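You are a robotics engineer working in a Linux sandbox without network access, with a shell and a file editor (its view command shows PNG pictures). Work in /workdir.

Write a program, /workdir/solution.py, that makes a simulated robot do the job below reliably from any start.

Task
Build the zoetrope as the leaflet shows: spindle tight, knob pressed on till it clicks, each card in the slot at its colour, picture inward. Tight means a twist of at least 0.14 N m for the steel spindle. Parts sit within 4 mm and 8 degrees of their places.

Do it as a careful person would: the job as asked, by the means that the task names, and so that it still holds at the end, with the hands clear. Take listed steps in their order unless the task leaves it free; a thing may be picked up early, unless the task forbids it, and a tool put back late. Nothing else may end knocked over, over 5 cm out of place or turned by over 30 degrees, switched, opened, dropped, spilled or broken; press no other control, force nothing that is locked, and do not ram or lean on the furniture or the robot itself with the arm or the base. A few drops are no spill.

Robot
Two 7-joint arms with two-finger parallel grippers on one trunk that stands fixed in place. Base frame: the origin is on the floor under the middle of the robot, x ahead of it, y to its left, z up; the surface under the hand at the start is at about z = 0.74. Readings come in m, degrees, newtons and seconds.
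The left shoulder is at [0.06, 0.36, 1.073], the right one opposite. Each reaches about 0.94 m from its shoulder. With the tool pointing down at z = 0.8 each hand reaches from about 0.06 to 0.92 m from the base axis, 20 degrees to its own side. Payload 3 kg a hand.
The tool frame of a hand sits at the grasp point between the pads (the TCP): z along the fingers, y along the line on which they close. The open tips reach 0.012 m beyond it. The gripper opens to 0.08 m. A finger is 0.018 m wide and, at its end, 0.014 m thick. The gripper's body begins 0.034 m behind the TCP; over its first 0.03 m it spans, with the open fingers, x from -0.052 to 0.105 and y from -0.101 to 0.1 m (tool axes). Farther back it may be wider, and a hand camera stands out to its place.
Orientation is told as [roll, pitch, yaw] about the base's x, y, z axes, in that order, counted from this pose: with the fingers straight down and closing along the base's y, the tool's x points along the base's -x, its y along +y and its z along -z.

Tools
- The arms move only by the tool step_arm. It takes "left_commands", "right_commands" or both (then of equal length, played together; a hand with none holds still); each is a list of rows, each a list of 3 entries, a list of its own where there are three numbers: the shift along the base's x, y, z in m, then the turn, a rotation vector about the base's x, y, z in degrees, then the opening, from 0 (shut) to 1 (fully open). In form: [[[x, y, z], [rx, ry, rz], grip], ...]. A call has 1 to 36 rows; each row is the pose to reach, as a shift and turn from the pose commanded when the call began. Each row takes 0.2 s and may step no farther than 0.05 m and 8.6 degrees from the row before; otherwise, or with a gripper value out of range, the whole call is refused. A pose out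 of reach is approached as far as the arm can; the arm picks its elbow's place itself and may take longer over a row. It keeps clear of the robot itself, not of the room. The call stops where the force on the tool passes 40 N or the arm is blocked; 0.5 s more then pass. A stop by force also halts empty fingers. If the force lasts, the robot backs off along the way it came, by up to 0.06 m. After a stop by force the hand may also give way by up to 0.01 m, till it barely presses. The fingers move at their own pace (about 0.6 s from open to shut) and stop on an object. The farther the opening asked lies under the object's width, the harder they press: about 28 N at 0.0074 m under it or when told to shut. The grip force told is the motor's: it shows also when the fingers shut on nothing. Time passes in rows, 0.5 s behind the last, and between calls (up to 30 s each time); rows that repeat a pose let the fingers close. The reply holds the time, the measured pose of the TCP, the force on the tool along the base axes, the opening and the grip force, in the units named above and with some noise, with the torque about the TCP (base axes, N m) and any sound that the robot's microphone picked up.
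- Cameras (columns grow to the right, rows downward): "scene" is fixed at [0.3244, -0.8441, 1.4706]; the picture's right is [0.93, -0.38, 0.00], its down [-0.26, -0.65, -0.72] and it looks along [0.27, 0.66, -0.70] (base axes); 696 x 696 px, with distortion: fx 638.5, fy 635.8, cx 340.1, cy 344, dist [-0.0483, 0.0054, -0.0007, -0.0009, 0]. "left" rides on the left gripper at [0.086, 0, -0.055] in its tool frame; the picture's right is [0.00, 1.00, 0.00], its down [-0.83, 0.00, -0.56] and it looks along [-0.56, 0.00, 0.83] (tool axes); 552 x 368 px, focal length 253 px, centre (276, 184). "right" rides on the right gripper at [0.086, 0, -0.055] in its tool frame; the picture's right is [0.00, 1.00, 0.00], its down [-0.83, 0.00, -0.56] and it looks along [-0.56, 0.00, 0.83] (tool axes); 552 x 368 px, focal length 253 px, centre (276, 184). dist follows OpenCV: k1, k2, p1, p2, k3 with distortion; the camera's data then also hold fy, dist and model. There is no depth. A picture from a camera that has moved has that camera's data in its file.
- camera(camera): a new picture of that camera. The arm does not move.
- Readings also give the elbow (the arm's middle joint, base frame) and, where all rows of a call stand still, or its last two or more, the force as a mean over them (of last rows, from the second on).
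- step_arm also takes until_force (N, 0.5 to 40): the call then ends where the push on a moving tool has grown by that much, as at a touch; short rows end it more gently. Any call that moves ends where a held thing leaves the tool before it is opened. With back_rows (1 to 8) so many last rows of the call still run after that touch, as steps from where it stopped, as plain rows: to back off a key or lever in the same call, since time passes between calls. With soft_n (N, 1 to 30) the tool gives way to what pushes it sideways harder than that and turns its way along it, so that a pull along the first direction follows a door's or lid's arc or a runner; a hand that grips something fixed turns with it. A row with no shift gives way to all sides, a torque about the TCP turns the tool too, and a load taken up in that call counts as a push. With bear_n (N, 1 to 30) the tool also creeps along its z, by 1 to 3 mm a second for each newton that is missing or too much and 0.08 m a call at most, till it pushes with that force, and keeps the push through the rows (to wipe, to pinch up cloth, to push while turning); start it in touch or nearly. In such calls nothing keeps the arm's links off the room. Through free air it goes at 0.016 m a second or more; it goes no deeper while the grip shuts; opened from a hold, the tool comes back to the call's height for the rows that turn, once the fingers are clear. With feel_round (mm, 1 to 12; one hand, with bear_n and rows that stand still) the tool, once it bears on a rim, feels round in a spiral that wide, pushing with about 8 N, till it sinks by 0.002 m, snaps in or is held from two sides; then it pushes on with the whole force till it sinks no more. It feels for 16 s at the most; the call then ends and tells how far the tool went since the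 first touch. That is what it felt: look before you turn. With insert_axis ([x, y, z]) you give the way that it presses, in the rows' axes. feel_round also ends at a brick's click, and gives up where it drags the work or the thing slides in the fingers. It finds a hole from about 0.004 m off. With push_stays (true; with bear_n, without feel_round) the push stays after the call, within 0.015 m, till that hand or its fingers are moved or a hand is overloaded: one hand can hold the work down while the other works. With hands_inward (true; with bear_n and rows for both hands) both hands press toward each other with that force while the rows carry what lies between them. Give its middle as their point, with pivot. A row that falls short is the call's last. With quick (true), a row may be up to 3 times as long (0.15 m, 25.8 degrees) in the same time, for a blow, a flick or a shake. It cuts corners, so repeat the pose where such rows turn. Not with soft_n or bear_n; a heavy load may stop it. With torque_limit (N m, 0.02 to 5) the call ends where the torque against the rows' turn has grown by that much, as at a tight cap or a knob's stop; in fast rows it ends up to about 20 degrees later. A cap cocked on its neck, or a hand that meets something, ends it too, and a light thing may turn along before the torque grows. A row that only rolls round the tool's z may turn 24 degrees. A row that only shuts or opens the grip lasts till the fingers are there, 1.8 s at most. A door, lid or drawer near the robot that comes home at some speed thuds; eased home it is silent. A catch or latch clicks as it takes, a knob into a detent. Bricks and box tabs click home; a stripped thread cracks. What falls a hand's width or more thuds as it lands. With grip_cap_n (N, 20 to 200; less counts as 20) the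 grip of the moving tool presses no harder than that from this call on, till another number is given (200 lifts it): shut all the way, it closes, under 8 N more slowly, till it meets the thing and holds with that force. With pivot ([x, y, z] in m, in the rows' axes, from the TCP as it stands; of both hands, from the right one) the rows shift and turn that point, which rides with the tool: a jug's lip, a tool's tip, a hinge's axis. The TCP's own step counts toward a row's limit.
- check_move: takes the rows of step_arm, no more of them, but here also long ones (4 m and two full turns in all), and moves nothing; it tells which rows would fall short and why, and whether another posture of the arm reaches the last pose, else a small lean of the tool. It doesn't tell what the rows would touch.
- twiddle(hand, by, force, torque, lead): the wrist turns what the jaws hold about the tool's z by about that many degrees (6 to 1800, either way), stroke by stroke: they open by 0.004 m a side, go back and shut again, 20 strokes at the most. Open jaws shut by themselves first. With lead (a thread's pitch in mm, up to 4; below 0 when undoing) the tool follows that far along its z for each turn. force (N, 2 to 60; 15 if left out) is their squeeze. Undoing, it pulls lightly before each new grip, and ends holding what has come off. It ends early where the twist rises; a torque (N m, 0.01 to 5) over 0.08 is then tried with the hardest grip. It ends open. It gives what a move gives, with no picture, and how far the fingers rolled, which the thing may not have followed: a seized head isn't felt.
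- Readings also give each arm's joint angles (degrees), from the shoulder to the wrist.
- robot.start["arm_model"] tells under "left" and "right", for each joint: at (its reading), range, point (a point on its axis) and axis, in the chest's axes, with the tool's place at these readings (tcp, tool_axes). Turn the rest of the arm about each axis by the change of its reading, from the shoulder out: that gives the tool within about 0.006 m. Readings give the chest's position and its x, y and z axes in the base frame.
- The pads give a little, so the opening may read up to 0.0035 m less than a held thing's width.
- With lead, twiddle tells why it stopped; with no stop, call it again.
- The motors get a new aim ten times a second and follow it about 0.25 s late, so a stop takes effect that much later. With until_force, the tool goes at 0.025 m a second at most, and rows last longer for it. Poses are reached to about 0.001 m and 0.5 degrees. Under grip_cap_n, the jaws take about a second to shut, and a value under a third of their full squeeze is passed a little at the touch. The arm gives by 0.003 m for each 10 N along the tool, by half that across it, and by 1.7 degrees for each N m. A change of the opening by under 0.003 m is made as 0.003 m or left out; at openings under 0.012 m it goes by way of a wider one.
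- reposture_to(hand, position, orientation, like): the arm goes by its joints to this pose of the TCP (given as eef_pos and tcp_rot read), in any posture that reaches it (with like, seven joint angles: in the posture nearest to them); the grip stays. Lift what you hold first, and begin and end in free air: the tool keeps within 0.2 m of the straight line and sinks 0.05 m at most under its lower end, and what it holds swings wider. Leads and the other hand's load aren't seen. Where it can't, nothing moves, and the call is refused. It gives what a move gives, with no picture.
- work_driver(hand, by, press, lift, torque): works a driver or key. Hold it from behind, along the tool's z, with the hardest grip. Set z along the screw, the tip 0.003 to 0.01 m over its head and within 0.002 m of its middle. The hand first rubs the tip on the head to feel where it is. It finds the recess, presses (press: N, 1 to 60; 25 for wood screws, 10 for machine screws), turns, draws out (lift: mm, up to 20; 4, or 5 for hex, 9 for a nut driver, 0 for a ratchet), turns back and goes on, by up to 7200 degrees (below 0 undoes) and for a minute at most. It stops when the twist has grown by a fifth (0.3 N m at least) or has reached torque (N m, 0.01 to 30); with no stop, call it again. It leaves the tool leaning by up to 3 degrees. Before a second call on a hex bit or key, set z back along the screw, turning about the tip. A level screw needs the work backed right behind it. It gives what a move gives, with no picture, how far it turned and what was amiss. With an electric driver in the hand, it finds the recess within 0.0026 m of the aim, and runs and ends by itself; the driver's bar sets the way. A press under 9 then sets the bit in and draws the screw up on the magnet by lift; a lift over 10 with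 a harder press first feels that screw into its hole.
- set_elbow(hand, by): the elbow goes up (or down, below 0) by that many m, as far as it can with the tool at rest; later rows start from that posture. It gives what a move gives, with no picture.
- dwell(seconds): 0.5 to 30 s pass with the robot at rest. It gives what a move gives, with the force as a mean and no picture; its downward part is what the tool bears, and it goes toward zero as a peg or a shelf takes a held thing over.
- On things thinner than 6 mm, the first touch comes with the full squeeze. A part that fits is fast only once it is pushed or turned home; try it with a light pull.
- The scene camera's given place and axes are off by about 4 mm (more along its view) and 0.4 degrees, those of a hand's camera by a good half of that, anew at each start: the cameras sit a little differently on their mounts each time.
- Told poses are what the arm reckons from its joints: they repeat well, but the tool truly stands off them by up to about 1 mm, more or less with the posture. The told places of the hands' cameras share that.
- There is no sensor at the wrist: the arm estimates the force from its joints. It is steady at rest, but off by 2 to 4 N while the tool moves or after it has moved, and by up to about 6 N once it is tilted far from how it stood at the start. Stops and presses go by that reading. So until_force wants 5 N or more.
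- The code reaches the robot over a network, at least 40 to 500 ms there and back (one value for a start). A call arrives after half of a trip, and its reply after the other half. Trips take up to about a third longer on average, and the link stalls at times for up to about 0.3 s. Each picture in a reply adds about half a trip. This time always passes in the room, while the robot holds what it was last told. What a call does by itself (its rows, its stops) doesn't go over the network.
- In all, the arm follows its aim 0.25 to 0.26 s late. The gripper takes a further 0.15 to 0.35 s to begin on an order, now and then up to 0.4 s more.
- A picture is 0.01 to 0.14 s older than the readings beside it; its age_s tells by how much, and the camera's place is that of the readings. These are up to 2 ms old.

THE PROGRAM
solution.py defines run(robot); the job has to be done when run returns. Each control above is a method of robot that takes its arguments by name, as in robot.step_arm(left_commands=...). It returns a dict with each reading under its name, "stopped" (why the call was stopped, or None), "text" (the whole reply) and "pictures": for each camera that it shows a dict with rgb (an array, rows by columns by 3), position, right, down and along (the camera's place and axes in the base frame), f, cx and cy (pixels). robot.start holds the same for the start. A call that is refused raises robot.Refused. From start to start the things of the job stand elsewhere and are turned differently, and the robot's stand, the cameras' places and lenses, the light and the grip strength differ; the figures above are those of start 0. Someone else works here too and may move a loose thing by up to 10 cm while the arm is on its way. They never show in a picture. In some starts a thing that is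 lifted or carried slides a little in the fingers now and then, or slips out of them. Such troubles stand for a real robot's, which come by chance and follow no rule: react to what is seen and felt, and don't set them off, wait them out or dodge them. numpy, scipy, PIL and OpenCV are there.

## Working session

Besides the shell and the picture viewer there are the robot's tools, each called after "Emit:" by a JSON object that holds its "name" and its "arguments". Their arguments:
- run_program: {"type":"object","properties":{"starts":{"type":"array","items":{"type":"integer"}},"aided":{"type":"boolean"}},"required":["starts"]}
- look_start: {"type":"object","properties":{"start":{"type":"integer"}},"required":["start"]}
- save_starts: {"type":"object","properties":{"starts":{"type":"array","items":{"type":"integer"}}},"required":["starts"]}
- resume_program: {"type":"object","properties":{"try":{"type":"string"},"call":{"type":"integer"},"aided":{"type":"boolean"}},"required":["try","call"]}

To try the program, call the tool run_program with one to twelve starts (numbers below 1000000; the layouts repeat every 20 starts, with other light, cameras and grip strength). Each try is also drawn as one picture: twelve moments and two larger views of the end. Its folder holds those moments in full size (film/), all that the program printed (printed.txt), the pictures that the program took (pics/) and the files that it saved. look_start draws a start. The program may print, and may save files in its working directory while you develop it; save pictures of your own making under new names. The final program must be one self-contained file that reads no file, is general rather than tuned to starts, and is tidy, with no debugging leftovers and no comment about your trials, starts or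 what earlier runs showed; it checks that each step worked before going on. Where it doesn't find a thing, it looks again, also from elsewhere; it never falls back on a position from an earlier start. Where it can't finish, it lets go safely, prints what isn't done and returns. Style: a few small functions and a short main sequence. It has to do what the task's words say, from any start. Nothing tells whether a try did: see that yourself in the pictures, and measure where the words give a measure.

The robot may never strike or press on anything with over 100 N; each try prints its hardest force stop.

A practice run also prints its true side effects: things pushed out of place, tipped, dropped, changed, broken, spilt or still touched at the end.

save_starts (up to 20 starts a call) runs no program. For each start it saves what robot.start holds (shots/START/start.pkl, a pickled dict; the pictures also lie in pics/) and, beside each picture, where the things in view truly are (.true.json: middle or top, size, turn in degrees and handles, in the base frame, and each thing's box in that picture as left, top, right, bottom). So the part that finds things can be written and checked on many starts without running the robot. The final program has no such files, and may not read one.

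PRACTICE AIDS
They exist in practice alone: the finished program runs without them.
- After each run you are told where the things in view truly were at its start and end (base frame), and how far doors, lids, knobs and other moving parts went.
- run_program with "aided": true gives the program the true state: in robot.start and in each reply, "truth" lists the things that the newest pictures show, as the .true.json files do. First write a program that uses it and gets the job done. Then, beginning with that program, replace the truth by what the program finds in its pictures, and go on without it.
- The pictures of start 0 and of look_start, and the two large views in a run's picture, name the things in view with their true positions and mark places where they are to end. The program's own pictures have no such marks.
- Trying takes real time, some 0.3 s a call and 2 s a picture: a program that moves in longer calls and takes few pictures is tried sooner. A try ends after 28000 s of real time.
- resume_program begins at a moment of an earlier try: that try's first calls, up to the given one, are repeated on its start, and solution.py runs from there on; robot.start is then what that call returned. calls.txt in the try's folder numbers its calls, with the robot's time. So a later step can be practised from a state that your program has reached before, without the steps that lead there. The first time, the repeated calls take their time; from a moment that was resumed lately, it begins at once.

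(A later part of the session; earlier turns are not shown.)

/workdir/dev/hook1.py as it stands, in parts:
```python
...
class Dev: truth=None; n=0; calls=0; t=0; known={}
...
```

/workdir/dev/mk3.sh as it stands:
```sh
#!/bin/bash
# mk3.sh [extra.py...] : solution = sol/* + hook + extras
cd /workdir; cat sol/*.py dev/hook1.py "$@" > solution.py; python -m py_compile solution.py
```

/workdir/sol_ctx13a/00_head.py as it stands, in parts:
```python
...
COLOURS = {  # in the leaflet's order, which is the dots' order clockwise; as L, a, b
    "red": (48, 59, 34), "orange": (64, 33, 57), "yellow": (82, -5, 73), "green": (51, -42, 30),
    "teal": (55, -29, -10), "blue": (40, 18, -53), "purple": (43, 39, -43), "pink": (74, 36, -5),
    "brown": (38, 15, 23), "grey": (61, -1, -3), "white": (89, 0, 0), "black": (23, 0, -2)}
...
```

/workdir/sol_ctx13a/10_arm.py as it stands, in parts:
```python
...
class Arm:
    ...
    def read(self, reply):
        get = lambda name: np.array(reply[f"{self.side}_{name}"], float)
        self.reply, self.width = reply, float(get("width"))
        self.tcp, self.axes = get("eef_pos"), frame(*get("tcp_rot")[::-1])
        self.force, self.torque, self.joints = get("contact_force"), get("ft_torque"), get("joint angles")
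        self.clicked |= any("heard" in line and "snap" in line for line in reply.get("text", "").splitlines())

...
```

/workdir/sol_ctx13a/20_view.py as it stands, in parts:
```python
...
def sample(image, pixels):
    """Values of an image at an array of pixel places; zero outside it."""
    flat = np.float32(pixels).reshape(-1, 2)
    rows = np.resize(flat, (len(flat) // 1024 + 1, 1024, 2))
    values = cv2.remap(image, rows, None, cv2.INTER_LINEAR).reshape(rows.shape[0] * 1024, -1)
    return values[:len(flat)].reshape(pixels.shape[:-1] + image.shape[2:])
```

Emit:
{"name": "run_program", "arguments": {"starts": [1040,1042,1043,1045,1047,1048,1049,1051,1052,1053,1054,1055]}}

```text
start 1040: the program ran to its end; ended at 1866 s after 780 calls; force stops 0; side effects: none; picture: runs/058_start1040/film.png
truly, at the start (base frame, m): zoetrope foot middle [0.605, -0.019, 0.757], turned -18.0 degrees; brass bearing ring middle [0.508, -0.55, 0.745], turned 93.0 degrees; red zoetrope card middle [0.552, 0.372, 0.788], turned -90.0 degrees; orange zoetrope card middle [0.617, 0.228, 0.788], turned -90.0 degrees; yellow zoetrope card middle [0.749, 0.3, 0.788], turned -90.0 degrees; green zoetrope card middle [0.618, 0.372, 0.788], turned -90.0 degrees; teal zoetrope card middle [0.683, 0.228, 0.788], turned -90.0 degrees; blue zoetrope card middle [0.551, 0.3, 0.788], turned -90.0 degrees; purple zoetrope card middle [0.684, 0.372, 0.788], turned -90.0 degrees; pink zoetrope card middle [0.749, 0.228, 0.788], turned -90.0 degrees; brown zoetrope card middle [0.617, 0.3, 0.788], turned -90.0 degrees; grey zoetrope card middle [0.75, 0.372, 0.788], turned -90.0 degrees; white zoetrope card middle [0.551, 0.228, 0.788], turned -90.0 degrees; black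 zoetrope card middle [0.683, 0.3, 0.788], turned -90.0 degrees; slotted zoetrope dish middle [0.7, -0.391, 0.773], turned -143.0 degrees; steel spindle middle [0.523, -0.341, 0.786], turned -81.0 degrees
truly, at the end (base frame, m): zoetrope foot middle [0.61, -0.073, 0.757], turned -16.0 degrees; red zoetrope card middle [0.626, 0.008, 0.845], turned -12.0 degrees; orange zoetrope card middle [0.664, -0.011, 0.845], turned -42.0 degrees; yellow zoetrope card middle [0.688, -0.047, 0.845], turned -72.0 degrees; green zoetrope card middle [0.69, -0.089, 0.845], turned -102.0 degrees; teal zoetrope card middle [0.671, -0.127, 0.845], turned -132.0 degrees; blue zoetrope card middle [0.635, -0.151, 0.845], turned -162.0 degrees; purple zoetrope card middle [0.593, -0.153, 0.845], turned 168.0 degrees; pink zoetrope card middle [0.555, -0.134, 0.845], turned 138.0 degrees; brown zoetrope card middle [0.538, -0.096, 0.845], turned 108.0 degrees; grey zoetrope card middle [0.536, -0.057, 0.845], turned 78.0 degrees; white zoetrope card middle [0.549, -0.018, 0.845], turned 48.0 degrees; black zoetrope card middle [0.584, 0.005, 0.845], turned 18.0 degrees; slotted zoetrope dish middle [0.61, -0.073, 0.813], turned -12.0 degrees; spindle knob middle [0.61, -0.073, 0.838], turned 24.0 degrees; zoetrope parts board middle [0.644, -0.393, 0.749], turned -81.0 degrees
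brown: the left arm stopped in row 10 (left hand): the held thing left the tool; the commanded pose is now the measured one
brown: the brown card is not in its slot
black: the left arm stopped in row 18 (left hand): the held thing left the tool; the commanded pose is now the measured one
black: the black card is not in its slot
The zoetrope is built.

start 1042: the program ran to its end; ended at 815 s after 461 calls; force stops 0; side effects: none; picture: runs/058_start1042/film.png
truly, at the start (base frame, m): zoetrope foot middle [0.578, 0.03, 0.757], turned 92.0 degrees; brass bearing ring middle [0.501, -0.237, 0.763], turned 30.0 degrees; red zoetrope card middle [0.537, 0.466, 0.788], turned -99.0 degrees; orange zoetrope card middle [0.58, 0.314, 0.788], turned -99.0 degrees; yellow zoetrope card middle [0.722, 0.365, 0.788], turned -99.0 degrees; green zoetrope card middle [0.602, 0.456, 0.788], turned -99.0 degrees; teal zoetrope card middle [0.646, 0.304, 0.788], turned -99.0 degrees; blue zoetrope card middle [0.526, 0.395, 0.788], turned -99.0 degrees; purple zoetrope card middle [0.668, 0.446, 0.788], turned -99.0 degrees; pink zoetrope card middle [0.711, 0.294, 0.788], turned -99.0 degrees; brown zoetrope card middle [0.591, 0.385, 0.788], turned -99.0 degrees; grey zoetrope card middle [0.733, 0.436, 0.788], turned -99.0 degrees; white zoetrope card middle [0.515, 0.324, 0.788], turned -99.0 degrees; black zoetrope card middle [0.657, 0.375, 0.788], turned -99.0 degrees; slotted zoetrope dish middle [0.687, -0.39, 0.773], turned -18.0 degrees; steel spindle middle [0.546, -0.167, 0.758], turned 98.0 degrees
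truly, at the end (base frame, m): zoetrope foot middle [0.578, 0.031, 0.757], turned 89.0 degrees; red zoetrope card middle [0.6, 0.105, 0.845], turned -16.0 degrees; orange zoetrope card middle [0.637, 0.088, 0.845], turned -46.0 degrees; yellow zoetrope card middle [0.658, 0.05, 0.845], turned -76.0 degrees; green zoetrope card middle [0.658, 0.008, 0.845], turned -106.0 degrees; teal zoetrope card middle [0.636, -0.029, 0.845], turned -136.0 degrees; blue zoetrope card middle [0.599, -0.049, 0.845], turned -166.0 degrees; purple zoetrope card middle [0.556, -0.049, 0.845], turned 164.0 degrees; pink zoetrope card middle [0.524, -0.022, 0.845], turned 134.0 degrees; brown zoetrope card middle [0.502, 0.012, 0.845], turned 104.0 degrees; grey zoetrope card middle [0.5, 0.053, 0.845], turned 74.0 degrees; white zoetrope card middle [0.522, 0.088, 0.845], turned 44.0 degrees; black zoetrope card middle [0.56, 0.109, 0.845], turned 14.0 degrees; slotted zoetrope dish middle [0.578, 0.03, 0.813], turned -16.0 degrees; spindle knob middle [0.578, 0.031, 0.838], turned 91.0 degrees; zoetrope parts board middle [0.606, -0.318, 0.749], turned -100.0 degrees
The zoetrope is built.

start 1043: the program ran to its end; ended at 946 s after 493 calls; force stops 0; side effects: none; picture: runs/058_start1043/film.png
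truly, at the start (base frame, m): zoetrope foot middle [0.658, -0.058, 0.757], turned -113.0 degrees; brass bearing ring middle [0.527, -0.386, 0.763], turned -100.0 degrees; red zoetrope card middle [0.567, 0.307, 0.788], turned -83.0 degrees; orange zoetrope card middle [0.649, 0.172, 0.788], turned -83.0 degrees; yellow zoetrope card middle [0.772, 0.259, 0.788], turned -83.0 degrees; green zoetrope card middle [0.632, 0.315, 0.788], turned -83.0 degrees; teal zoetrope card middle [0.715, 0.179, 0.788], turned -83.0 degrees; blue zoetrope card middle [0.575, 0.235, 0.788], turned -83.0 degrees; purple zoetrope card middle [0.698, 0.322, 0.788], turned -83.0 degrees; pink zoetrope card middle [0.78, 0.187, 0.788], turned -83.0 degrees; brown zoetrope card middle [0.641, 0.243, 0.788], turned -83.0 degrees; grey zoetrope card middle [0.763, 0.33, 0.788], turned -83.0 degrees; white zoetrope card middle [0.584, 0.164, 0.788], turned -83.0 degrees; black zoetrope card middle [0.706, 0.251, 0.788], turned -83.0 degrees; slotted zoetrope dish middle [0.702, -0.289, 0.773], turned 72.0 degrees; steel spindle middle [0.53, -0.264, 0.761], turned 99.0 degrees
truly, at the end (base frame, m): zoetrope foot middle [0.625, -0.021, 0.757], turned -115.0 degrees; red zoetrope card middle [0.646, 0.058, 0.845], turned -15.0 degrees; orange zoetrope card middle [0.683, 0.037, 0.845], turned -45.0 degrees; yellow zoetrope card middle [0.705, 0.0, 0.845], turned -75.0 degrees; green zoetrope card middle [0.705, -0.043, 0.845], turned -105.0 degrees; teal zoetrope card middle [0.683, -0.08, 0.845], turned -135.0 degrees; blue zoetrope card middle [0.647, -0.101, 0.845], turned -165.0 degrees; purple zoetrope card middle [0.604, -0.101, 0.845], turned 165.0 degrees; pink zoetrope card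 middle [0.567, -0.08, 0.845], turned 135.0 degrees; brown zoetrope card middle [0.546, -0.043, 0.845], turned 105.0 degrees; grey zoetrope card middle [0.546, -0.001, 0.845], turned 75.0 degrees; white zoetrope card middle [0.57, 0.034, 0.845], turned 45.0 degrees; black zoetrope card middle [0.604, 0.058, 0.845], turned 15.0 degrees; slotted zoetrope dish middle [0.625, -0.022, 0.813], turned -15.0 degrees; spindle knob middle [0.625, -0.021, 0.838], turned -28.0 degrees; zoetrope parts board middle [0.671, -0.39, 0.749], turned -89.0 degrees
ring: the ring is no longer where it was
ring: the ring is not in its place
The zoetrope is built.

start 1045: the program ran to its end; ended at 1310 s after 676 calls; force stops 0; side effects: none; picture: runs/058_start1045/film.png
truly, at the start (base frame, m): zoetrope foot middle [0.668, -0.032, 0.757], turned -171.0 degrees; brass bearing ring middle [0.702, -0.328, 0.763], turned 107.0 degrees; red zoetrope card middle [0.523, 0.33, 0.788], turned -94.0 degrees; orange zoetrope card middle [0.58, 0.182, 0.788], turned -94.0 degrees; yellow zoetrope card middle [0.716, 0.246, 0.788], turned -94.0 degrees; green zoetrope card middle [0.589, 0.326, 0.788], turned -94.0 degrees; teal zoetrope card middle [0.646, 0.178, 0.788], turned -94.0 degrees; blue zoetrope card middle [0.519, 0.258, 0.788], turned -94.0 degrees; purple zoetrope card middle [0.655, 0.322, 0.788], turned -94.0 degrees; pink zoetrope card middle [0.712, 0.174, 0.788], turned -94.0 degrees; brown zoetrope card middle [0.585, 0.254, 0.788], turned -94.0 degrees; grey zoetrope card middle [0.721, 0.318, 0.788], turned -94.0 degrees; white zoetrope card middle [0.514, 0.186, 0.788], turned -94.0 degrees; black zoetrope card middle [0.651, 0.25,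 0.788], turned -94.0 degrees; slotted zoetrope dish middle [0.626, -0.459, 0.773], turned -110.0 degrees; steel spindle middle [0.55, -0.288, 0.786], turned -119.0 degrees
truly, at the end (base frame, m): zoetrope foot middle [0.629, -0.064, 0.757], turned -170.0 degrees; red zoetrope card middle [0.649, 0.009, 0.845], turned -16.0 degrees; orange zoetrope card middle [0.685, -0.009, 0.845], turned -46.0 degrees; yellow zoetrope card middle [0.708, -0.043, 0.845], turned -76.0 degrees; green zoetrope card middle [0.708, -0.086, 0.845], turned -106.0 degrees; teal zoetrope card middle [0.686, -0.123, 0.845], turned -136.0 degrees; blue zoetrope card middle [0.649, -0.144, 0.845], turned -166.0 degrees; purple zoetrope card middle [0.606, -0.143, 0.845], turned 164.0 degrees; pink zoetrope card middle [0.57, -0.121, 0.845], turned 134.0 degrees; brown zoetrope card middle [0.549, -0.085, 0.845], turned 104.0 degrees; grey zoetrope card middle [0.55, -0.042, 0.845], turned 74.0 degrees; white zoetrope card middle [0.571, -0.005, 0.845], turned 44.0 degrees; black zoetrope card middle [0.61, 0.012, 0.845], turned 14.0 degrees; slotted zoetrope dish middle [0.629, -0.064, 0.813], turned -16.0 degrees; spindle knob middle [0.629, -0.064, 0.838], turned -176.0 degrees; zoetrope parts board middle [0.613, -0.404, 0.749], turned -119.0 degrees
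brown: the left arm stopped in row 16 (left hand): the held thing left the tool; the commanded pose is now the measured one
brown: the brown card is not in its slot
grey: the left arm stopped in row 6 (left hand): the held thing left the tool; the commanded pose is now the measured one
grey: the grey card is not in its slot
The zoetrope is built.

start 1047: the program ran to its end; ended at 956 s after 500 calls; force stops 0; side effects: none; picture: runs/058_start1047/film.png
truly, at the start (base frame, m): zoetrope foot middle [0.619, -0.112, 0.757], turned -87.0 degrees; red zoetrope card middle [0.511, 0.317, 0.788], turned -93.0 degrees; orange zoetrope card middle [0.569, 0.17, 0.788], turned -93.0 degrees; yellow zoetrope card middle [0.705, 0.235, 0.788], turned -93.0 degrees; green zoetrope card middle [0.576, 0.314, 0.788], turned -93.0 degrees; teal zoetrope card middle [0.635, 0.167, 0.788], turned -93.0 degrees; blue zoetrope card middle [0.507, 0.245, 0.788], turned -93.0 degrees; purple zoetrope card middle [0.642, 0.31, 0.788], turned -93.0 degrees; pink zoetrope card middle [0.701, 0.163, 0.788], turned -93.0 degrees; brown zoetrope card middle [0.573, 0.242, 0.788], turned -93.0 degrees; grey zoetrope card middle [0.708, 0.307, 0.788], turned -93.0 degrees; white zoetrope card middle [0.503, 0.173, 0.788], turned -93.0 degrees; black zoetrope card middle [0.639, 0.238, 0.788], turned -93.0 degrees; slotted zoetrope dish middle [0.721, -0.319, 0.773], turned -89.0 degrees; steel spindle middle [0.51, -0.252, 0.751], turned -28.0 degrees; spindle knob middle [0.553, -0.531, 0.767], turned 169.0 degrees
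truly, at the end (base frame, m): zoetrope foot middle [0.582, -0.07, 0.757], turned -90.0 degrees; red zoetrope card middle [0.604, 0.009, 0.845], turned -16.0 degrees; orange zoetrope card middle [0.641, -0.013, 0.845], turned -46.0 degrees; yellow zoetrope card middle [0.662, -0.049, 0.845], turned -76.0 degrees; green zoetrope card middle [0.661, -0.092, 0.845], turned -106.0 degrees; teal zoetrope card middle [0.64, -0.129, 0.845], turned -136.0 degrees; blue zoetrope card middle [0.603, -0.15, 0.845], turned -166.0 degrees; purple zoetrope card middle [0.56, -0.149, 0.845], turned 164.0 degrees; pink zoetrope card middle [0.528, -0.124, 0.845], turned 134.0 degrees; brown zoetrope card middle [0.509, -0.089, 0.845], turned 104.0 degrees; grey zoetrope card middle [0.503, -0.049, 0.845], turned 74.0 degrees; white zoetrope card middle [0.528, -0.016, 0.845], turned 44.0 degrees; black zoetrope card middle [0.562, 0.009, 0.845], turned 14.0 degrees; slotted zoetrope dish middle [0.582, -0.07, 0.813], turned -16.0 degrees; spindle knob middle [0.582, -0.07, 0.838], turned -150.0 degrees; zoetrope card board middle [0.613, 0.24, 0.749], turned -93.0 degrees
knob: the knob is no longer where it was
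knob: the knob is not in its place
The zoetrope is built.

start 1048: the program ran to its end; ended at 771 s after 444 calls; force stops 0; side effects: none; picture: runs/058_start1048/film.png
truly, at the start (base frame, m): zoetrope foot middle [0.635, 0.064, 0.757], turned -48.0 degrees; brass bearing ring middle [0.503, -0.194, 0.763], turned -103.0 degrees; red zoetrope card middle [0.552, 0.434, 0.788], turned -100.0 degrees; orange zoetrope card middle [0.591, 0.28, 0.788], turned -100.0 degrees; yellow zoetrope card middle [0.734, 0.328, 0.788], turned -100.0 degrees; green zoetrope card middle [0.617, 0.422, 0.788], turned -100.0 degrees; teal zoetrope card middle [0.656, 0.268, 0.788], turned -100.0 degrees; blue zoetrope card middle [0.539, 0.363, 0.788], turned -100.0 degrees; purple zoetrope card middle [0.682, 0.41, 0.788], turned -100.0 degrees; pink zoetrope card middle [0.721, 0.257, 0.788], turned -100.0 degrees; brown zoetrope card middle [0.604, 0.351, 0.788], turned -100.0 degrees; grey zoetrope card middle [0.747, 0.399, 0.788], turned -100.0 degrees; white zoetrope card middle [0.526, 0.292, 0.788], turned -100.0 degrees; black zoetrope card middle [0.669, 0.339, 0.788], turned -100.0 degrees; slotted zoetrope dish middle [0.731, -0.375, 0.773], turned 32.0 degrees; steel spindle middle [0.522, -0.244, 0.786], turned -99.0 degrees
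truly, at the end (base frame, m): zoetrope foot middle [0.636, 0.065, 0.757], turned -48.0 degrees; red zoetrope card middle [0.657, 0.14, 0.845], turned -15.0 degrees; orange zoetrope card middle [0.695, 0.122, 0.845], turned -45.0 degrees; yellow zoetrope card middle [0.716, 0.086, 0.845], turned -75.0 degrees; green zoetrope card middle [0.716, 0.043, 0.845], turned -105.0 degrees; teal zoetrope card middle [0.695, 0.007, 0.845], turned -135.0 degrees; blue zoetrope card middle [0.658, -0.015, 0.845], turned -165.0 degrees; purple zoetrope card middle [0.615, -0.015, 0.845], turned 165.0 degrees; pink zoetrope card middle [0.579, 0.006, 0.845], turned 135.0 degrees; brown zoetrope card middle [0.563, 0.045, 0.845], turned 105.0 degrees; grey zoetrope card middle [0.563, 0.084, 0.845], turned 75.0 degrees; white zoetrope card middle [0.579, 0.121, 0.845], turned 45.0 degrees; black zoetrope card middle [0.616, 0.141, 0.845], turned 15.0 degrees; slotted zoetrope dish middle [0.637, 0.065, 0.813], turned -15.0 degrees; spindle knob middle [0.636, 0.065, 0.838], turned 79.0 degrees; zoetrope parts board middle [0.622, -0.33, 0.749], turned -99.0 degrees
The zoetrope is built.

start 1049: the program ran to its end; ended at 788 s after 467 calls; force stops 0; side effects: none; picture: runs/058_start1049/film.png
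truly, at the start (base frame, m): zoetrope foot middle [0.644, 0.07, 0.757], turned -85.0 degrees; brass bearing ring middle [0.721, -0.144, 0.763], turned 94.0 degrees; red zoetrope card middle [0.51, 0.435, 0.788], turned -81.0 degrees; orange zoetrope card middle [0.596, 0.303, 0.788], turned -81.0 degrees; yellow zoetrope card middle [0.716, 0.394, 0.788], turned -81.0 degrees; green zoetrope card middle [0.575, 0.445, 0.788], turned -81.0 degrees; teal zoetrope card middle [0.662, 0.313, 0.788], turned -81.0 degrees; blue zoetrope card middle [0.52, 0.364, 0.788], turned -81.0 degrees; purple zoetrope card middle [0.64, 0.455, 0.788], turned -81.0 degrees; pink zoetrope card middle [0.727, 0.323, 0.788], turned -81.0 degrees; brown zoetrope card middle [0.586, 0.374, 0.788], turned -81.0 degrees; grey zoetrope card middle [0.705, 0.465, 0.788], turned -81.0 degrees; white zoetrope card middle [0.531, 0.293, 0.788], turned -81.0 degrees; black zoetrope card middle [0.651, 0.384, 0.788], turned -81.0 degrees; slotted zoetrope dish middle [0.654, -0.259, 0.773], turned -89.0 degrees; steel spindle middle [0.521, -0.106, 0.751], turned -32.0 degrees
truly, at the end (base frame, m): zoetrope foot middle [0.644, 0.067, 0.757], turned -86.0 degrees; red zoetrope card middle [0.664, 0.146, 0.845], turned -15.0 degrees; orange zoetrope card middle [0.701, 0.125, 0.845], turned -45.0 degrees; yellow zoetrope card middle [0.723, 0.088, 0.845], turned -75.0 degrees; green zoetrope card middle [0.723, 0.046, 0.845], turned -105.0 degrees; teal zoetrope card middle [0.703, 0.009, 0.845], turned -135.0 degrees; blue zoetrope card middle [0.666, -0.012, 0.845], turned -165.0 degrees; purple zoetrope card middle [0.624, -0.013, 0.845], turned 165.0 degrees; pink zoetrope card middle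 [0.586, 0.008, 0.845], turned 135.0 degrees; brown zoetrope card middle [0.571, 0.046, 0.845], turned 105.0 degrees; grey zoetrope card middle [0.568, 0.086, 0.845], turned 75.0 degrees; white zoetrope card middle [0.585, 0.124, 0.845], turned 45.0 degrees; black zoetrope card middle [0.623, 0.142, 0.845], turned 15.0 degrees; slotted zoetrope dish middle [0.644, 0.067, 0.813], turned -15.0 degrees; spindle knob middle [0.644, 0.067, 0.838], turned -178.0 degrees; zoetrope card board middle [0.625, 0.38, 0.749], turned -81.0 degrees
The zoetrope is built.

start 1051: the program ran to its end; ended at 801 s after 468 calls; force stops 0; side effects: none; picture: runs/058_start1051/film.png
truly, at the start (base frame, m): zoetrope foot middle [0.681, -0.129, 0.757], turned 122.0 degrees; brass bearing ring middle [0.547, -0.281, 0.763], turned 138.0 degrees; red zoetrope card middle [0.573, 0.318, 0.788], turned -98.0 degrees; orange zoetrope card middle [0.618, 0.166, 0.788], turned -98.0 degrees; yellow zoetrope card middle [0.759, 0.219, 0.788], turned -98.0 degrees; green zoetrope card middle [0.639, 0.309, 0.788], turned -98.0 degrees; teal zoetrope card middle [0.684, 0.157, 0.788], turned -98.0 degrees; blue zoetrope card middle [0.563, 0.247, 0.788], turned -98.0 degrees; purple zoetrope card middle [0.704, 0.3, 0.788], turned -98.0 degrees; pink zoetrope card middle [0.749, 0.148, 0.788], turned -98.0 degrees; brown zoetrope card middle [0.628, 0.238, 0.788], turned -98.0 degrees; grey zoetrope card middle [0.769, 0.29, 0.788], turned -98.0 degrees; white zoetrope card middle [0.553, 0.176, 0.788], turned -98.0 degrees; black zoetrope card middle [0.694, 0.228, 0.788], turned -98.0 degrees; slotted zoetrope dish middle [0.741, -0.454, 0.773], turned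 -53.0 degrees; steel spindle middle [0.542, -0.326, 0.786], turned -93.0 degrees
truly, at the end (base frame, m): zoetrope foot middle [0.6, -0.053, 0.757], turned 121.0 degrees; red zoetrope card middle [0.621, 0.026, 0.845], turned -15.0 degrees; orange zoetrope card middle [0.658, 0.005, 0.845], turned -45.0 degrees; yellow zoetrope card middle [0.68, -0.031, 0.845], turned -75.0 degrees; green zoetrope card middle [0.68, -0.074, 0.845], turned -105.0 degrees; teal zoetrope card middle [0.659, -0.111, 0.845], turned -135.0 degrees; blue zoetrope card middle [0.621, -0.127, 0.845], turned -165.0 degrees; purple zoetrope card middle [0.581, -0.127, 0.845], turned 165.0 degrees; pink zoetrope card middle [0.543, -0.112, 0.845], turned 135.0 degrees; brown zoetrope card middle [0.527, -0.074, 0.845], turned 105.0 degrees; grey zoetrope card middle [0.527, -0.035, 0.845], turned 75.0 degrees; white zoetrope card middle [0.542, 0.004, 0.845], turned 45.0 degrees; black zoetrope card middle [0.579, 0.026, 0.845], turned 15.0 degrees; slotted zoetrope dish middle [0.6, -0.053, 0.813], turned -15.0 degrees; spindle knob middle [0.6, -0.053, 0.838], turned -140.0 degrees; zoetrope parts board middle [0.65, -0.402, 0.749], turned -93.0 degrees
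The zoetrope is built.

start 1052: the program ran to its end; ended at 822 s after 462 calls; force stops 0; side effects: none; picture: runs/058_start1052/film.png
truly, at the start (base frame, m): zoetrope foot middle [0.567, 0.014, 0.757], turned 155.0 degrees; brass bearing ring middle [0.438, -0.396, 0.763], turned -16.0 degrees; red zoetrope card middle [0.508, 0.367, 0.788], turned -91.0 degrees; orange zoetrope card middle [0.571, 0.221, 0.788], turned -91.0 degrees; yellow zoetrope card middle [0.705, 0.29, 0.788], turned -91.0 degrees; green zoetrope card middle [0.574, 0.365, 0.788], turned -91.0 degrees; teal zoetrope card middle [0.637, 0.22, 0.788], turned -91.0 degrees; blue zoetrope card middle [0.507, 0.295, 0.788], turned -91.0 degrees; purple zoetrope card middle [0.64, 0.364, 0.788], turned -91.0 degrees; pink zoetrope card middle [0.703, 0.218, 0.788], turned -91.0 degrees; brown zoetrope card middle [0.573, 0.293, 0.788], turned -91.0 degrees; grey zoetrope card middle [0.706, 0.362, 0.788], turned -91.0 degrees; white zoetrope card middle [0.505, 0.223, 0.788], turned -91.0 degrees; black zoetrope card middle [0.639, 0.292, 0.788], turned -91.0 degrees; slotted zoetrope dish middle [0.697, -0.282, 0.773], turned -6.0 degrees; steel spindle middle [0.525, -0.237, 0.786], turned -107.0 degrees
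truly, at the end (base frame, m): zoetrope foot middle [0.568, 0.013, 0.757], turned 154.0 degrees; red zoetrope card middle [0.59, 0.092, 0.845], turned -16.0 degrees; orange zoetrope card middle [0.627, 0.071, 0.845], turned -46.0 degrees; yellow zoetrope card middle [0.648, 0.034, 0.845], turned -76.0 degrees; green zoetrope card middle [0.648, -0.009, 0.845], turned -106.0 degrees; teal zoetrope card middle [0.626, -0.046, 0.845], turned -136.0 degrees; blue zoetrope card middle [0.587, -0.061, 0.845], turned -166.0 degrees; purple zoetrope card middle [0.546, -0.066, 0.845], turned 164.0 degrees; pink zoetrope card middle [0.513, -0.041, 0.845], turned 134.0 degrees; brown zoetrope card middle [0.495, -0.006, 0.845], turned 104.0 degrees; grey zoetrope card middle [0.495, 0.034, 0.845], turned 74.0 degrees; white zoetrope card middle [0.513, 0.069, 0.845], turned 45.0 degrees; black zoetrope card middle [0.55, 0.086, 0.845], turned 14.0 degrees; slotted zoetrope dish middle [0.568, 0.013, 0.813], turned -16.0 degrees; spindle knob middle [0.568, 0.013, 0.838], turned -56.0 degrees; zoetrope parts board middle [0.612, -0.336, 0.749], turned -107.0 degrees
blue: the card does not go in
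The zoetrope is built.

start 1053: the program ran to its end; ended at 794 s after 460 calls; force stops 0; side effects: none; picture: runs/058_start1053/film.png
truly, at the start (base frame, m): zoetrope foot middle [0.596, 0.009, 0.757], turned 24.0 degrees; brass bearing ring middle [0.752, -0.396, 0.763], turned -40.0 degrees; red zoetrope card middle [0.511, 0.369, 0.788], turned -94.0 degrees; orange zoetrope card middle [0.568, 0.221, 0.788], turned -94.0 degrees; yellow zoetrope card middle [0.704, 0.284, 0.788], turned -94.0 degrees; green zoetrope card middle [0.577, 0.364, 0.788], turned -94.0 degrees; teal zoetrope card middle [0.634, 0.216, 0.788], turned -94.0 degrees; blue zoetrope card middle [0.507, 0.297, 0.788], turned -94.0 degrees; purple zoetrope card middle [0.643, 0.36, 0.788], turned -94.0 degrees; pink zoetrope card middle [0.7, 0.212, 0.788], turned -94.0 degrees; brown zoetrope card middle [0.573, 0.293, 0.788], turned -94.0 degrees; grey zoetrope card middle [0.709, 0.356, 0.788], turned -94.0 degrees; white zoetrope card middle [0.502, 0.225, 0.788], turned -94.0 degrees; black zoetrope card middle [0.638, 0.288, 0.788], turned -94.0 degrees; slotted zoetrope dish middle [0.662, -0.281, 0.773], turned 165.0 degrees; steel spindle middle [0.532, -0.286, 0.786], turned -106.0 degrees
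truly, at the end (base frame, m): zoetrope foot middle [0.594, 0.008, 0.757], turned 20.0 degrees; red zoetrope card middle [0.615, 0.087, 0.845], turned -15.0 degrees; orange zoetrope card middle [0.647, 0.062, 0.845], turned -45.0 degrees; yellow zoetrope card middle [0.673, 0.029, 0.845], turned -75.0 degrees; green zoetrope card middle [0.673, -0.013, 0.845], turned -105.0 degrees; teal zoetrope card middle [0.652, -0.05, 0.845], turned -135.0 degrees; blue zoetrope card middle [0.616, -0.071, 0.845], turned -165.0 degrees; purple zoetrope card middle [0.575, -0.066, 0.845], turned 165.0 degrees; pink zoetrope card middle [0.536, -0.051, 0.845], turned 135.0 degrees; brown zoetrope card middle [0.521, -0.012, 0.845], turned 105.0 degrees; grey zoetrope card middle [0.514, 0.029, 0.845], turned 75.0 degrees; white zoetrope card middle [0.538, 0.063, 0.845], turned 45.0 degrees; black zoetrope card middle [0.573, 0.083, 0.845], turned 15.0 degrees; slotted zoetrope dish middle [0.594, 0.008, 0.813], turned -15.0 degrees; spindle knob middle [0.594, 0.008, 0.838], turned 90.0 degrees; zoetrope parts board middle [0.621, -0.385, 0.749], turned -106.0 degrees
The zoetrope is built.

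start 1054: the program ran to its end; ended at 833 s after 487 calls; force stops 0; side effects: none; picture: runs/058_start1054/film.png
truly, at the start (base frame, m): zoetrope foot middle [0.593, -0.072, 0.757], turned -38.0 degrees; brass bearing ring middle [0.556, -0.321, 0.752], turned -14.0 degrees; red zoetrope card middle [0.535, 0.269, 0.788], turned -98.0 degrees; orange zoetrope card middle [0.581, 0.118, 0.788], turned -98.0 degrees; yellow zoetrope card middle [0.722, 0.171, 0.788], turned -98.0 degrees; green zoetrope card middle [0.601, 0.26, 0.788], turned -98.0 degrees; teal zoetrope card middle [0.647, 0.109, 0.788], turned -98.0 degrees; blue zoetrope card middle [0.526, 0.198, 0.788], turned -98.0 degrees; purple zoetrope card middle [0.666, 0.251, 0.788], turned -98.0 degrees; pink zoetrope card middle [0.712, 0.1, 0.788], turned -98.0 degrees; brown zoetrope card middle [0.591, 0.189, 0.788], turned -98.0 degrees; grey zoetrope card middle [0.731, 0.243, 0.788], turned -98.0 degrees; white zoetrope card middle [0.516, 0.126, 0.788], turned -98.0 degrees; black zoetrope card middle [0.656, 0.18, 0.788], turned -98.0 degrees; slotted zoetrope dish middle [0.703, -0.531, 0.773], turned 21.0 degrees; steel spindle middle [0.535, -0.378, 0.786], turned -105.0 degrees
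truly, at the end (base frame, m): zoetrope foot middle [0.593, -0.072, 0.757], turned -39.0 degrees; red zoetrope card middle [0.613, 0.008, 0.845], turned -15.0 degrees; orange zoetrope card middle [0.65, -0.013, 0.845], turned -45.0 degrees; yellow zoetrope card middle [0.672, -0.05, 0.845], turned -75.0 degrees; green zoetrope card middle [0.672, -0.092, 0.845], turned -105.0 degrees; teal zoetrope card middle [0.652, -0.129, 0.845], turned -135.0 degrees; blue zoetrope card middle [0.615, -0.151, 0.845], turned -165.0 degrees; purple zoetrope card middle [0.574, -0.145, 0.845], turned 165.0 degrees; pink zoetrope card middle [0.535, -0.131, 0.845], turned 135.0 degrees; brown zoetrope card middle [0.52, -0.092, 0.845], turned 105.0 degrees; grey zoetrope card middle [0.519, -0.053, 0.845], turned 75.0 degrees; white zoetrope card middle [0.534, -0.014, 0.845], turned 45.0 degrees; black zoetrope card middle [0.572, 0.002, 0.845], turned 15.0 degrees; slotted zoetrope dish middle [0.593, -0.072, 0.813], turned -15.0 degrees; spindle knob middle [0.593, -0.072, 0.838], turned 33.0 degrees; zoetrope parts board middle [0.626, -0.475, 0.749], turned -105.0 degrees
ring: the ring is no longer where it was
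ring: the ring is not in its place
The zoetrope is built.

start 1055: the program ran to its end; ended at 956 s after 459 calls; force stops 0; side effects: none; picture: runs/058_start1055/film.png
truly, at the start (base frame, m): zoetrope foot middle [0.698, -0.007, 0.757], turned -137.0 degrees; brass bearing ring middle [0.45, -0.472, 0.745], turned -159.0 degrees; red zoetrope card middle [0.537, 0.422, 0.788], turned -84.0 degrees; orange zoetrope card middle [0.617, 0.285, 0.788], turned -84.0 degrees; yellow zoetrope card middle [0.741, 0.37, 0.788], turned -84.0 degrees; green zoetrope card middle [0.603, 0.429, 0.788], turned -84.0 degrees; teal zoetrope card middle [0.682, 0.292, 0.788], turned -84.0 degrees; blue zoetrope card middle [0.544, 0.35, 0.788], turned -84.0 degrees; purple zoetrope card middle [0.669, 0.435, 0.788], turned -84.0 degrees; pink zoetrope card middle [0.748, 0.298, 0.788], turned -84.0 degrees; brown zoetrope card middle [0.61, 0.357, 0.788], turned -84.0 degrees; grey zoetrope card middle [0.734, 0.441, 0.788], turned -84.0 degrees; white zoetrope card middle [0.551, 0.279, 0.788], turned -84.0 degrees; black zoetrope card middle [0.676, 0.363, 0.788], turned -84.0 degrees; slotted zoetrope dish middle [0.665, -0.289, 0.773], turned 75.0 degrees; steel spindle middle [0.489, -0.253, 0.786], turned -89.0 degrees
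truly, at the end (base frame, m): zoetrope foot middle [0.64, 0.012, 0.757], turned -138.0 degrees; red zoetrope card middle [0.66, 0.087, 0.845], turned -15.0 degrees; orange zoetrope card middle [0.698, 0.07, 0.845], turned -45.0 degrees; yellow zoetrope card middle [0.719, 0.033, 0.845], turned -75.0 degrees; green zoetrope card middle [0.719, -0.01, 0.845], turned -105.0 degrees; teal zoetrope card middle [0.699, -0.046, 0.845], turned -135.0 degrees; blue zoetrope card middle [0.662, -0.068, 0.845], turned -165.0 degrees; purple zoetrope card middle [0.621, -0.062, 0.845], turned 165.0 degrees; pink zoetrope card middle [0.582, -0.047, 0.845], turned 135.0 degrees; brown zoetrope card middle [0.561, -0.011, 0.845], turned 105.0 degrees; grey zoetrope card middle [0.567, 0.03, 0.845], turned 75.0 degrees; white zoetrope card middle [0.581, 0.069, 0.845], turned 45.0 degrees; black zoetrope card middle [0.619, 0.088, 0.845], turned 15.0 degrees; slotted zoetrope dish middle [0.64, 0.011, 0.813], turned -15.0 degrees; spindle knob middle [0.64, 0.012, 0.838], turned -138.0 degrees; zoetrope parts board middle [0.602, -0.322, 0.749], turned -89.0 degrees
The zoetrope is built.
```

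```bash
cd /workdir; ls runs/058_start1040 | head; ls runs/058_start1040/pics | tail -3; cat runs/058_start1040/printed.txt | tail -3; python - <<'E'
import cv2,glob,numpy as np
ims=[]
for d in sorted(glob.glob('/workdir/runs/058_start*')):
    f=sorted(glob.glob(d+'/pics/*.png'))[-1]; im=cv2.imread(f); cv2.putText(im,d[-4:],(5,20),0,.7,(0,0,255),2); ims.append(im)
cv2.imwrite('/workdir/v/a.png',np.vstack([np.hstack(ims[i:i+3]) for i in range(0,12,3)]))
E
```

```text
calls.txt
film
film.png
pics
printed.txt
solution.py
832_right.png
839_right.json
839_right.png
black: the left arm stopped in row 18 (left hand): the held thing left the tool; the commanded pose is now the measured one
black: the black card is not in its slot
The zoetrope is built.
```

View /workdir/v/a.png

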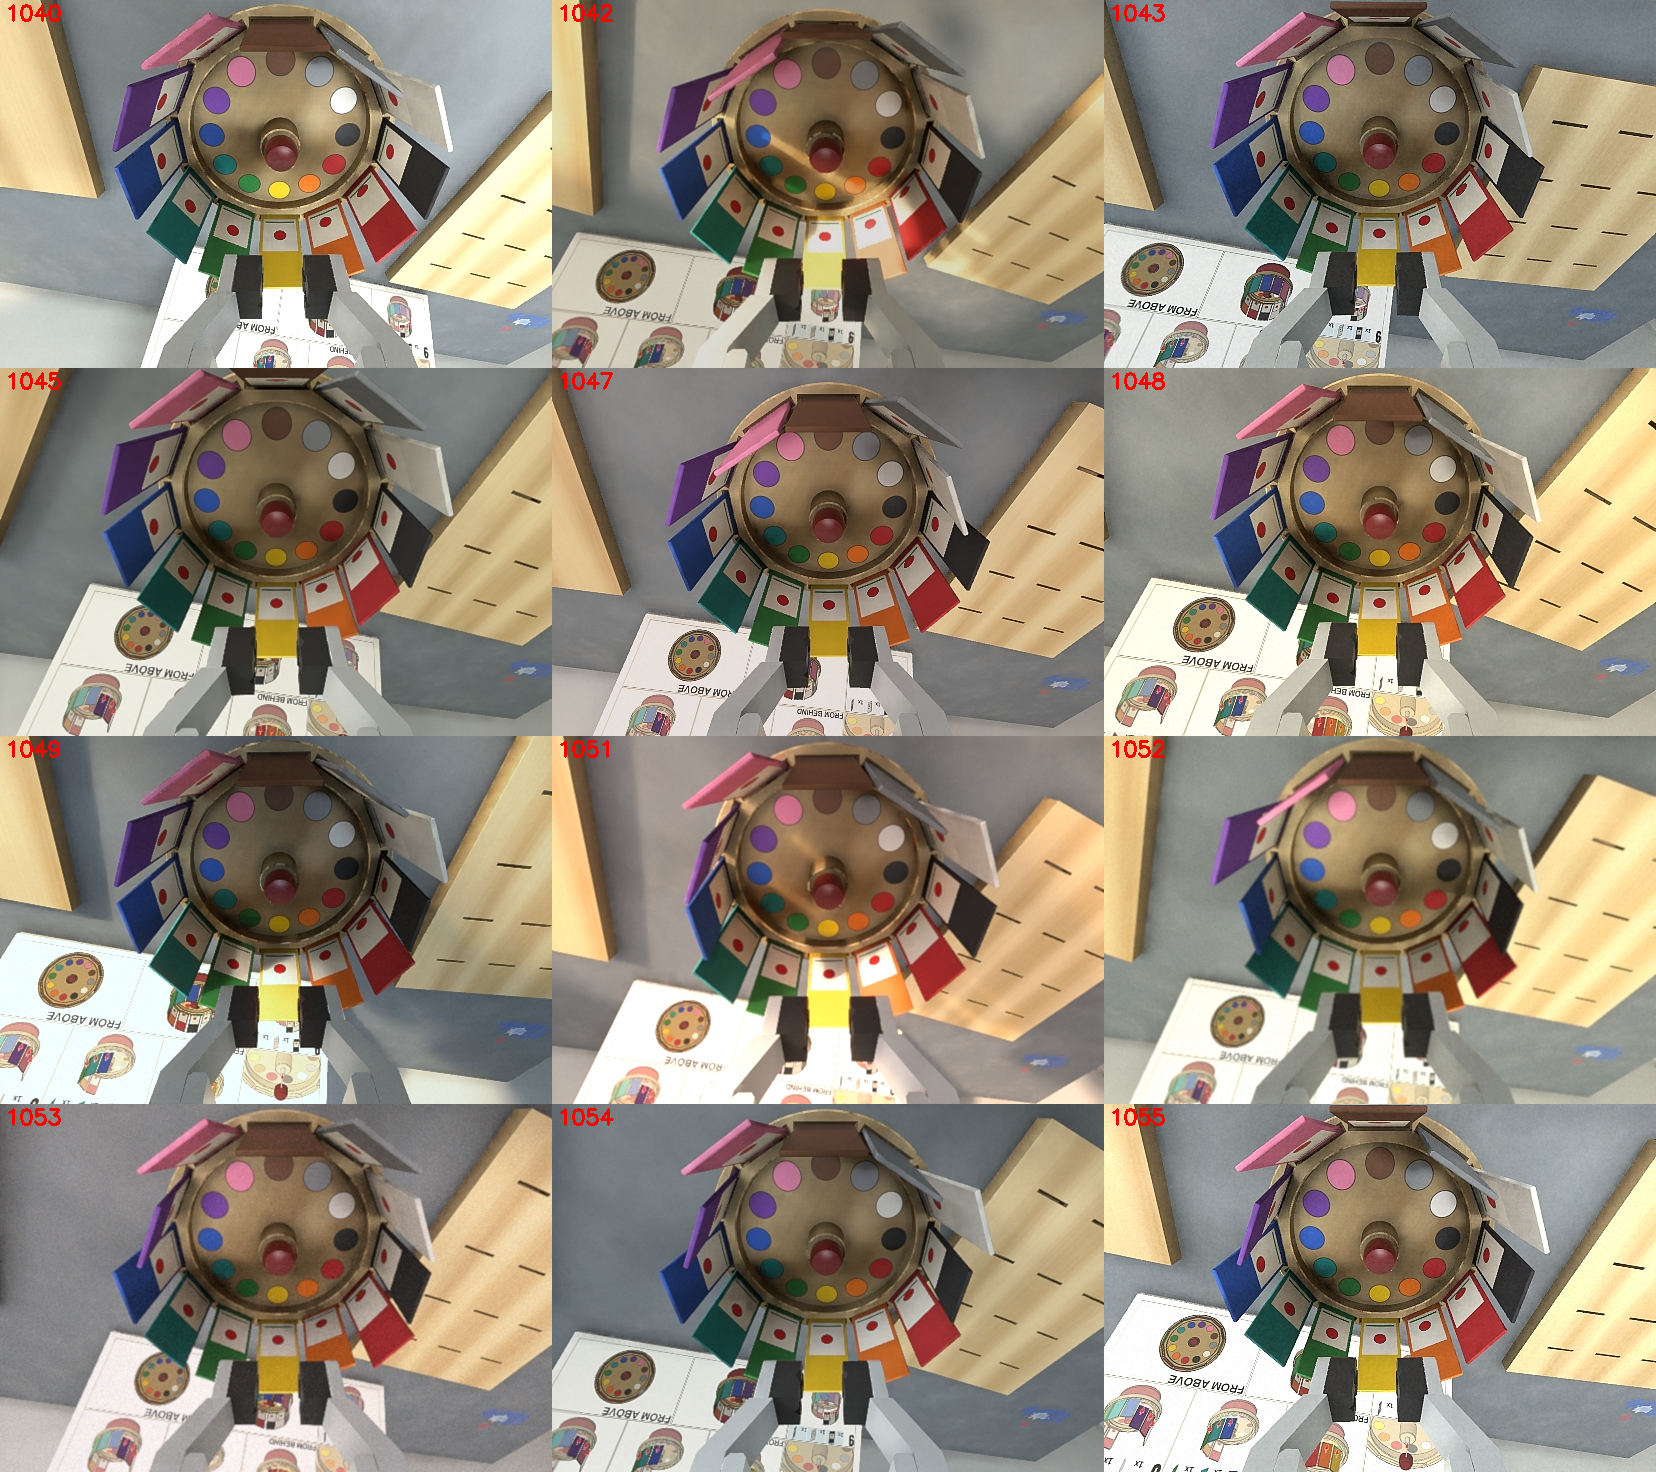

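View /workdir/runs/058_start1040/film.png

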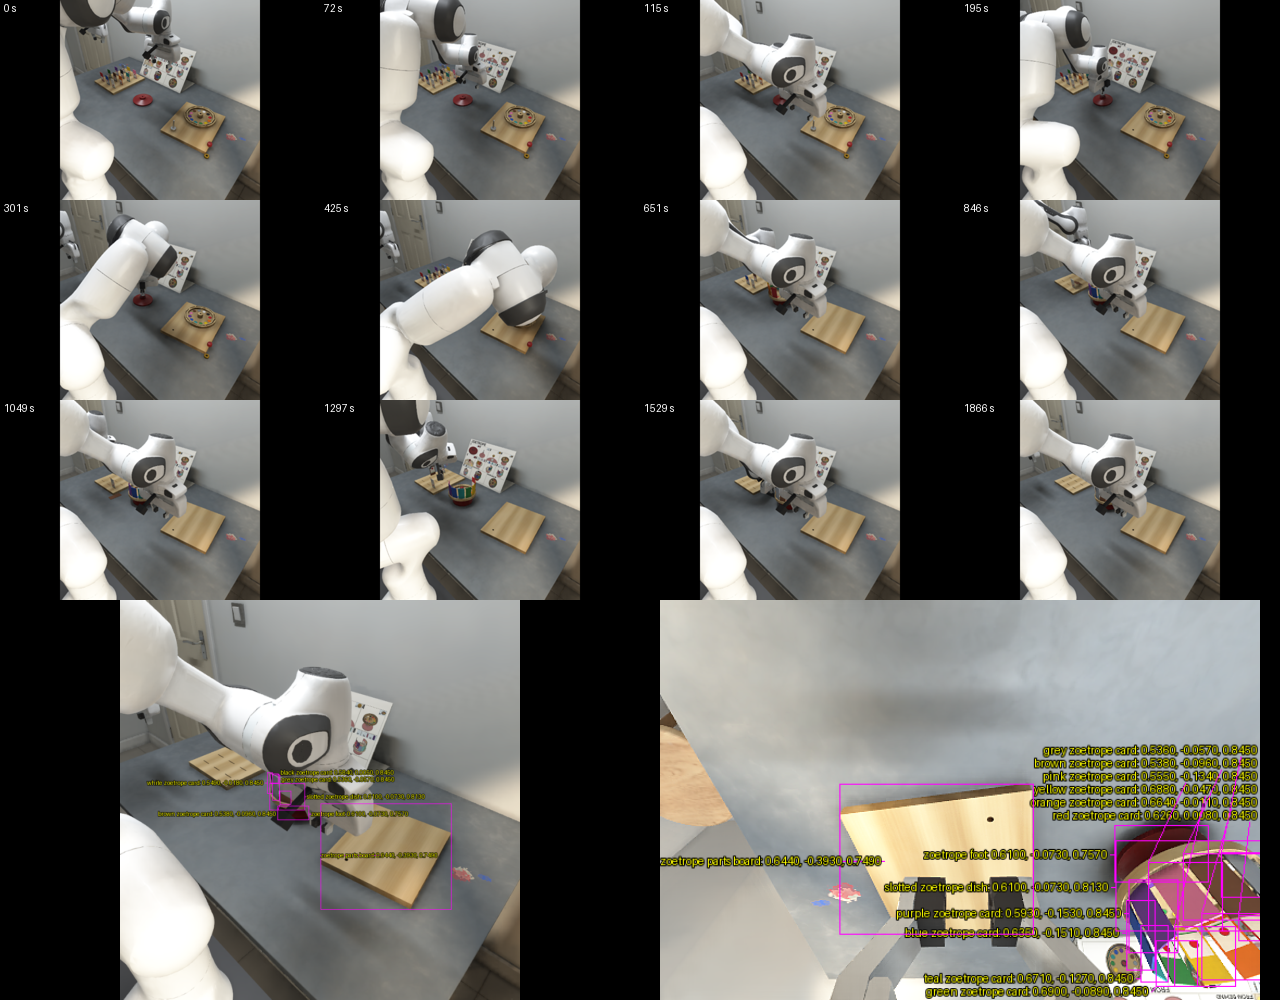

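```bash
cd /workdir && cat dev/x8.py; echo -----; cat dev/x10.py; nproc
```

```text
# practice harness: drops only on some starts
import random
class Drops(dict):
    def get(s,k,d):
        if k not in s:
            r=random.Random(k); s[k]={c:r.random() for c in r.sample(list(COLOURS),2)} if k in CARD_DROPS else {}
        return s[k]
DROPS=Drops(); CARD_DROPS=(5,); KNOB_DROPS={32:(.0,.04),28:(-.035,-.03)}
_fetch_card=fetch_card
def fetch_card(b,colour):
    arm=_fetch_card(b,colour); share=DROPS.get(Dev.start,{}).pop(colour,None)
    if share is None: return arm
    slot=slot_of(b.dish,colour); yaw=wrapped(heading(slot.rot[:, 0]) - 90 * np.sign(arm.held.rot[1, 0]), arm.easy_yaw(slot.pos))
    ang=np.array(upright(arm,yaw)); pos=slot.pos+.035*UP-frame(*ang)@arm.held.pos
    arm.plan([*arm.pos[:2],.98]).plan([*pos[:2],.98],ang).plan(pos,hold=1)
    n=len(arm.queue); k=int(2+share*(n-5))
    arm.queue=[(p,a,g if i<k else .013) for i,(p,a,g) in enumerate(arm.queue)][:k+4]
    arm.play(); arm.held=None; arm.resync(); arm.jaws(0.0); log('DROP',colour,k,n,arm.tcp)
    raise Mishap('test drop')
_over_base=over_base
def over_base(b,arm,height,yaw):
    if arm.held.shape is KNOB and Dev.start in KNOB_DROPS:
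        carry(arm,b.foot.pos*[1,1,0]+[*KNOB_DROPS.pop(Dev.start),.87],yaw); arm.jaws(.035); arm.held=None; arm.jaws(0.0); log('DROP knob'); raise Mishap('test drop')
    return _over_base(b,arm,height,yaw)
-----

# practice harness: let go of small parts and the dish somewhere on their carry
import random
STOP_AFTER='knob'; DROPPED=set(); WHICH=(SPINDLE,RING,DISH,KNOB)
_carry=carry
def carry(arm,goal,yaw,over=0.92):
    sh=arm.held.shape
    if sh not in WHICH or sh in DROPPED: return _carry(arm,goal,yaw,over)
    DROPPED.add(sh); share=random.Random(f'{Dev.start}{sh.name}').random()
    ang=np.array(upright(arm,yaw)); pos=goal-frame(*ang)@arm.held.pos
    if arm.pos[2]<.915: arm.plan([*arm.pos[:2],.92])
    arm.plan([*pos[:2],.92],ang).plan(pos,hold=1)
    n=len(arm.queue); k=int(1+share*(n-6)); g0=arm.width+.012
    arm.queue=[(p,a,g if i<k else g0) for i,(p,a,g) in enumerate(arm.queue)][:k+5]
    arm.play(); arm.held=None; arm.resync(); arm.jaws(0.0); arm.look(); log('DROP',sh.name,k,n,arm.tcp,'->',tc(sh.name),'foot',Dev.bench.foot.pos)
    raise Mishap('test drop')
2
```

```bash
cd /workdir && python - <<'E'
a=open('dev/x8.py').read(); b=open('dev/x10.py').read()
a=a.replace("s[k]={c:r.random() for c in r.sample(list(COLOURS),2)} if k in CARD_DROPS else {}","s[k]={c:.4+.6*r.random() for c in r.sample(list(COLOURS),3)}")
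a=a[:a.index('_over_base=over_base')]
b=b.replace("STOP_AFTER='knob'; ","").replace("if sh not in WHICH or sh in DROPPED:","if sh is not WHICH[Dev.start%4] or sh in DROPPED:")
open('dev/x13.py','w').write(a+b)
E
bash dev/mk3.sh dev/x13.py
```

```text
(no output)
```

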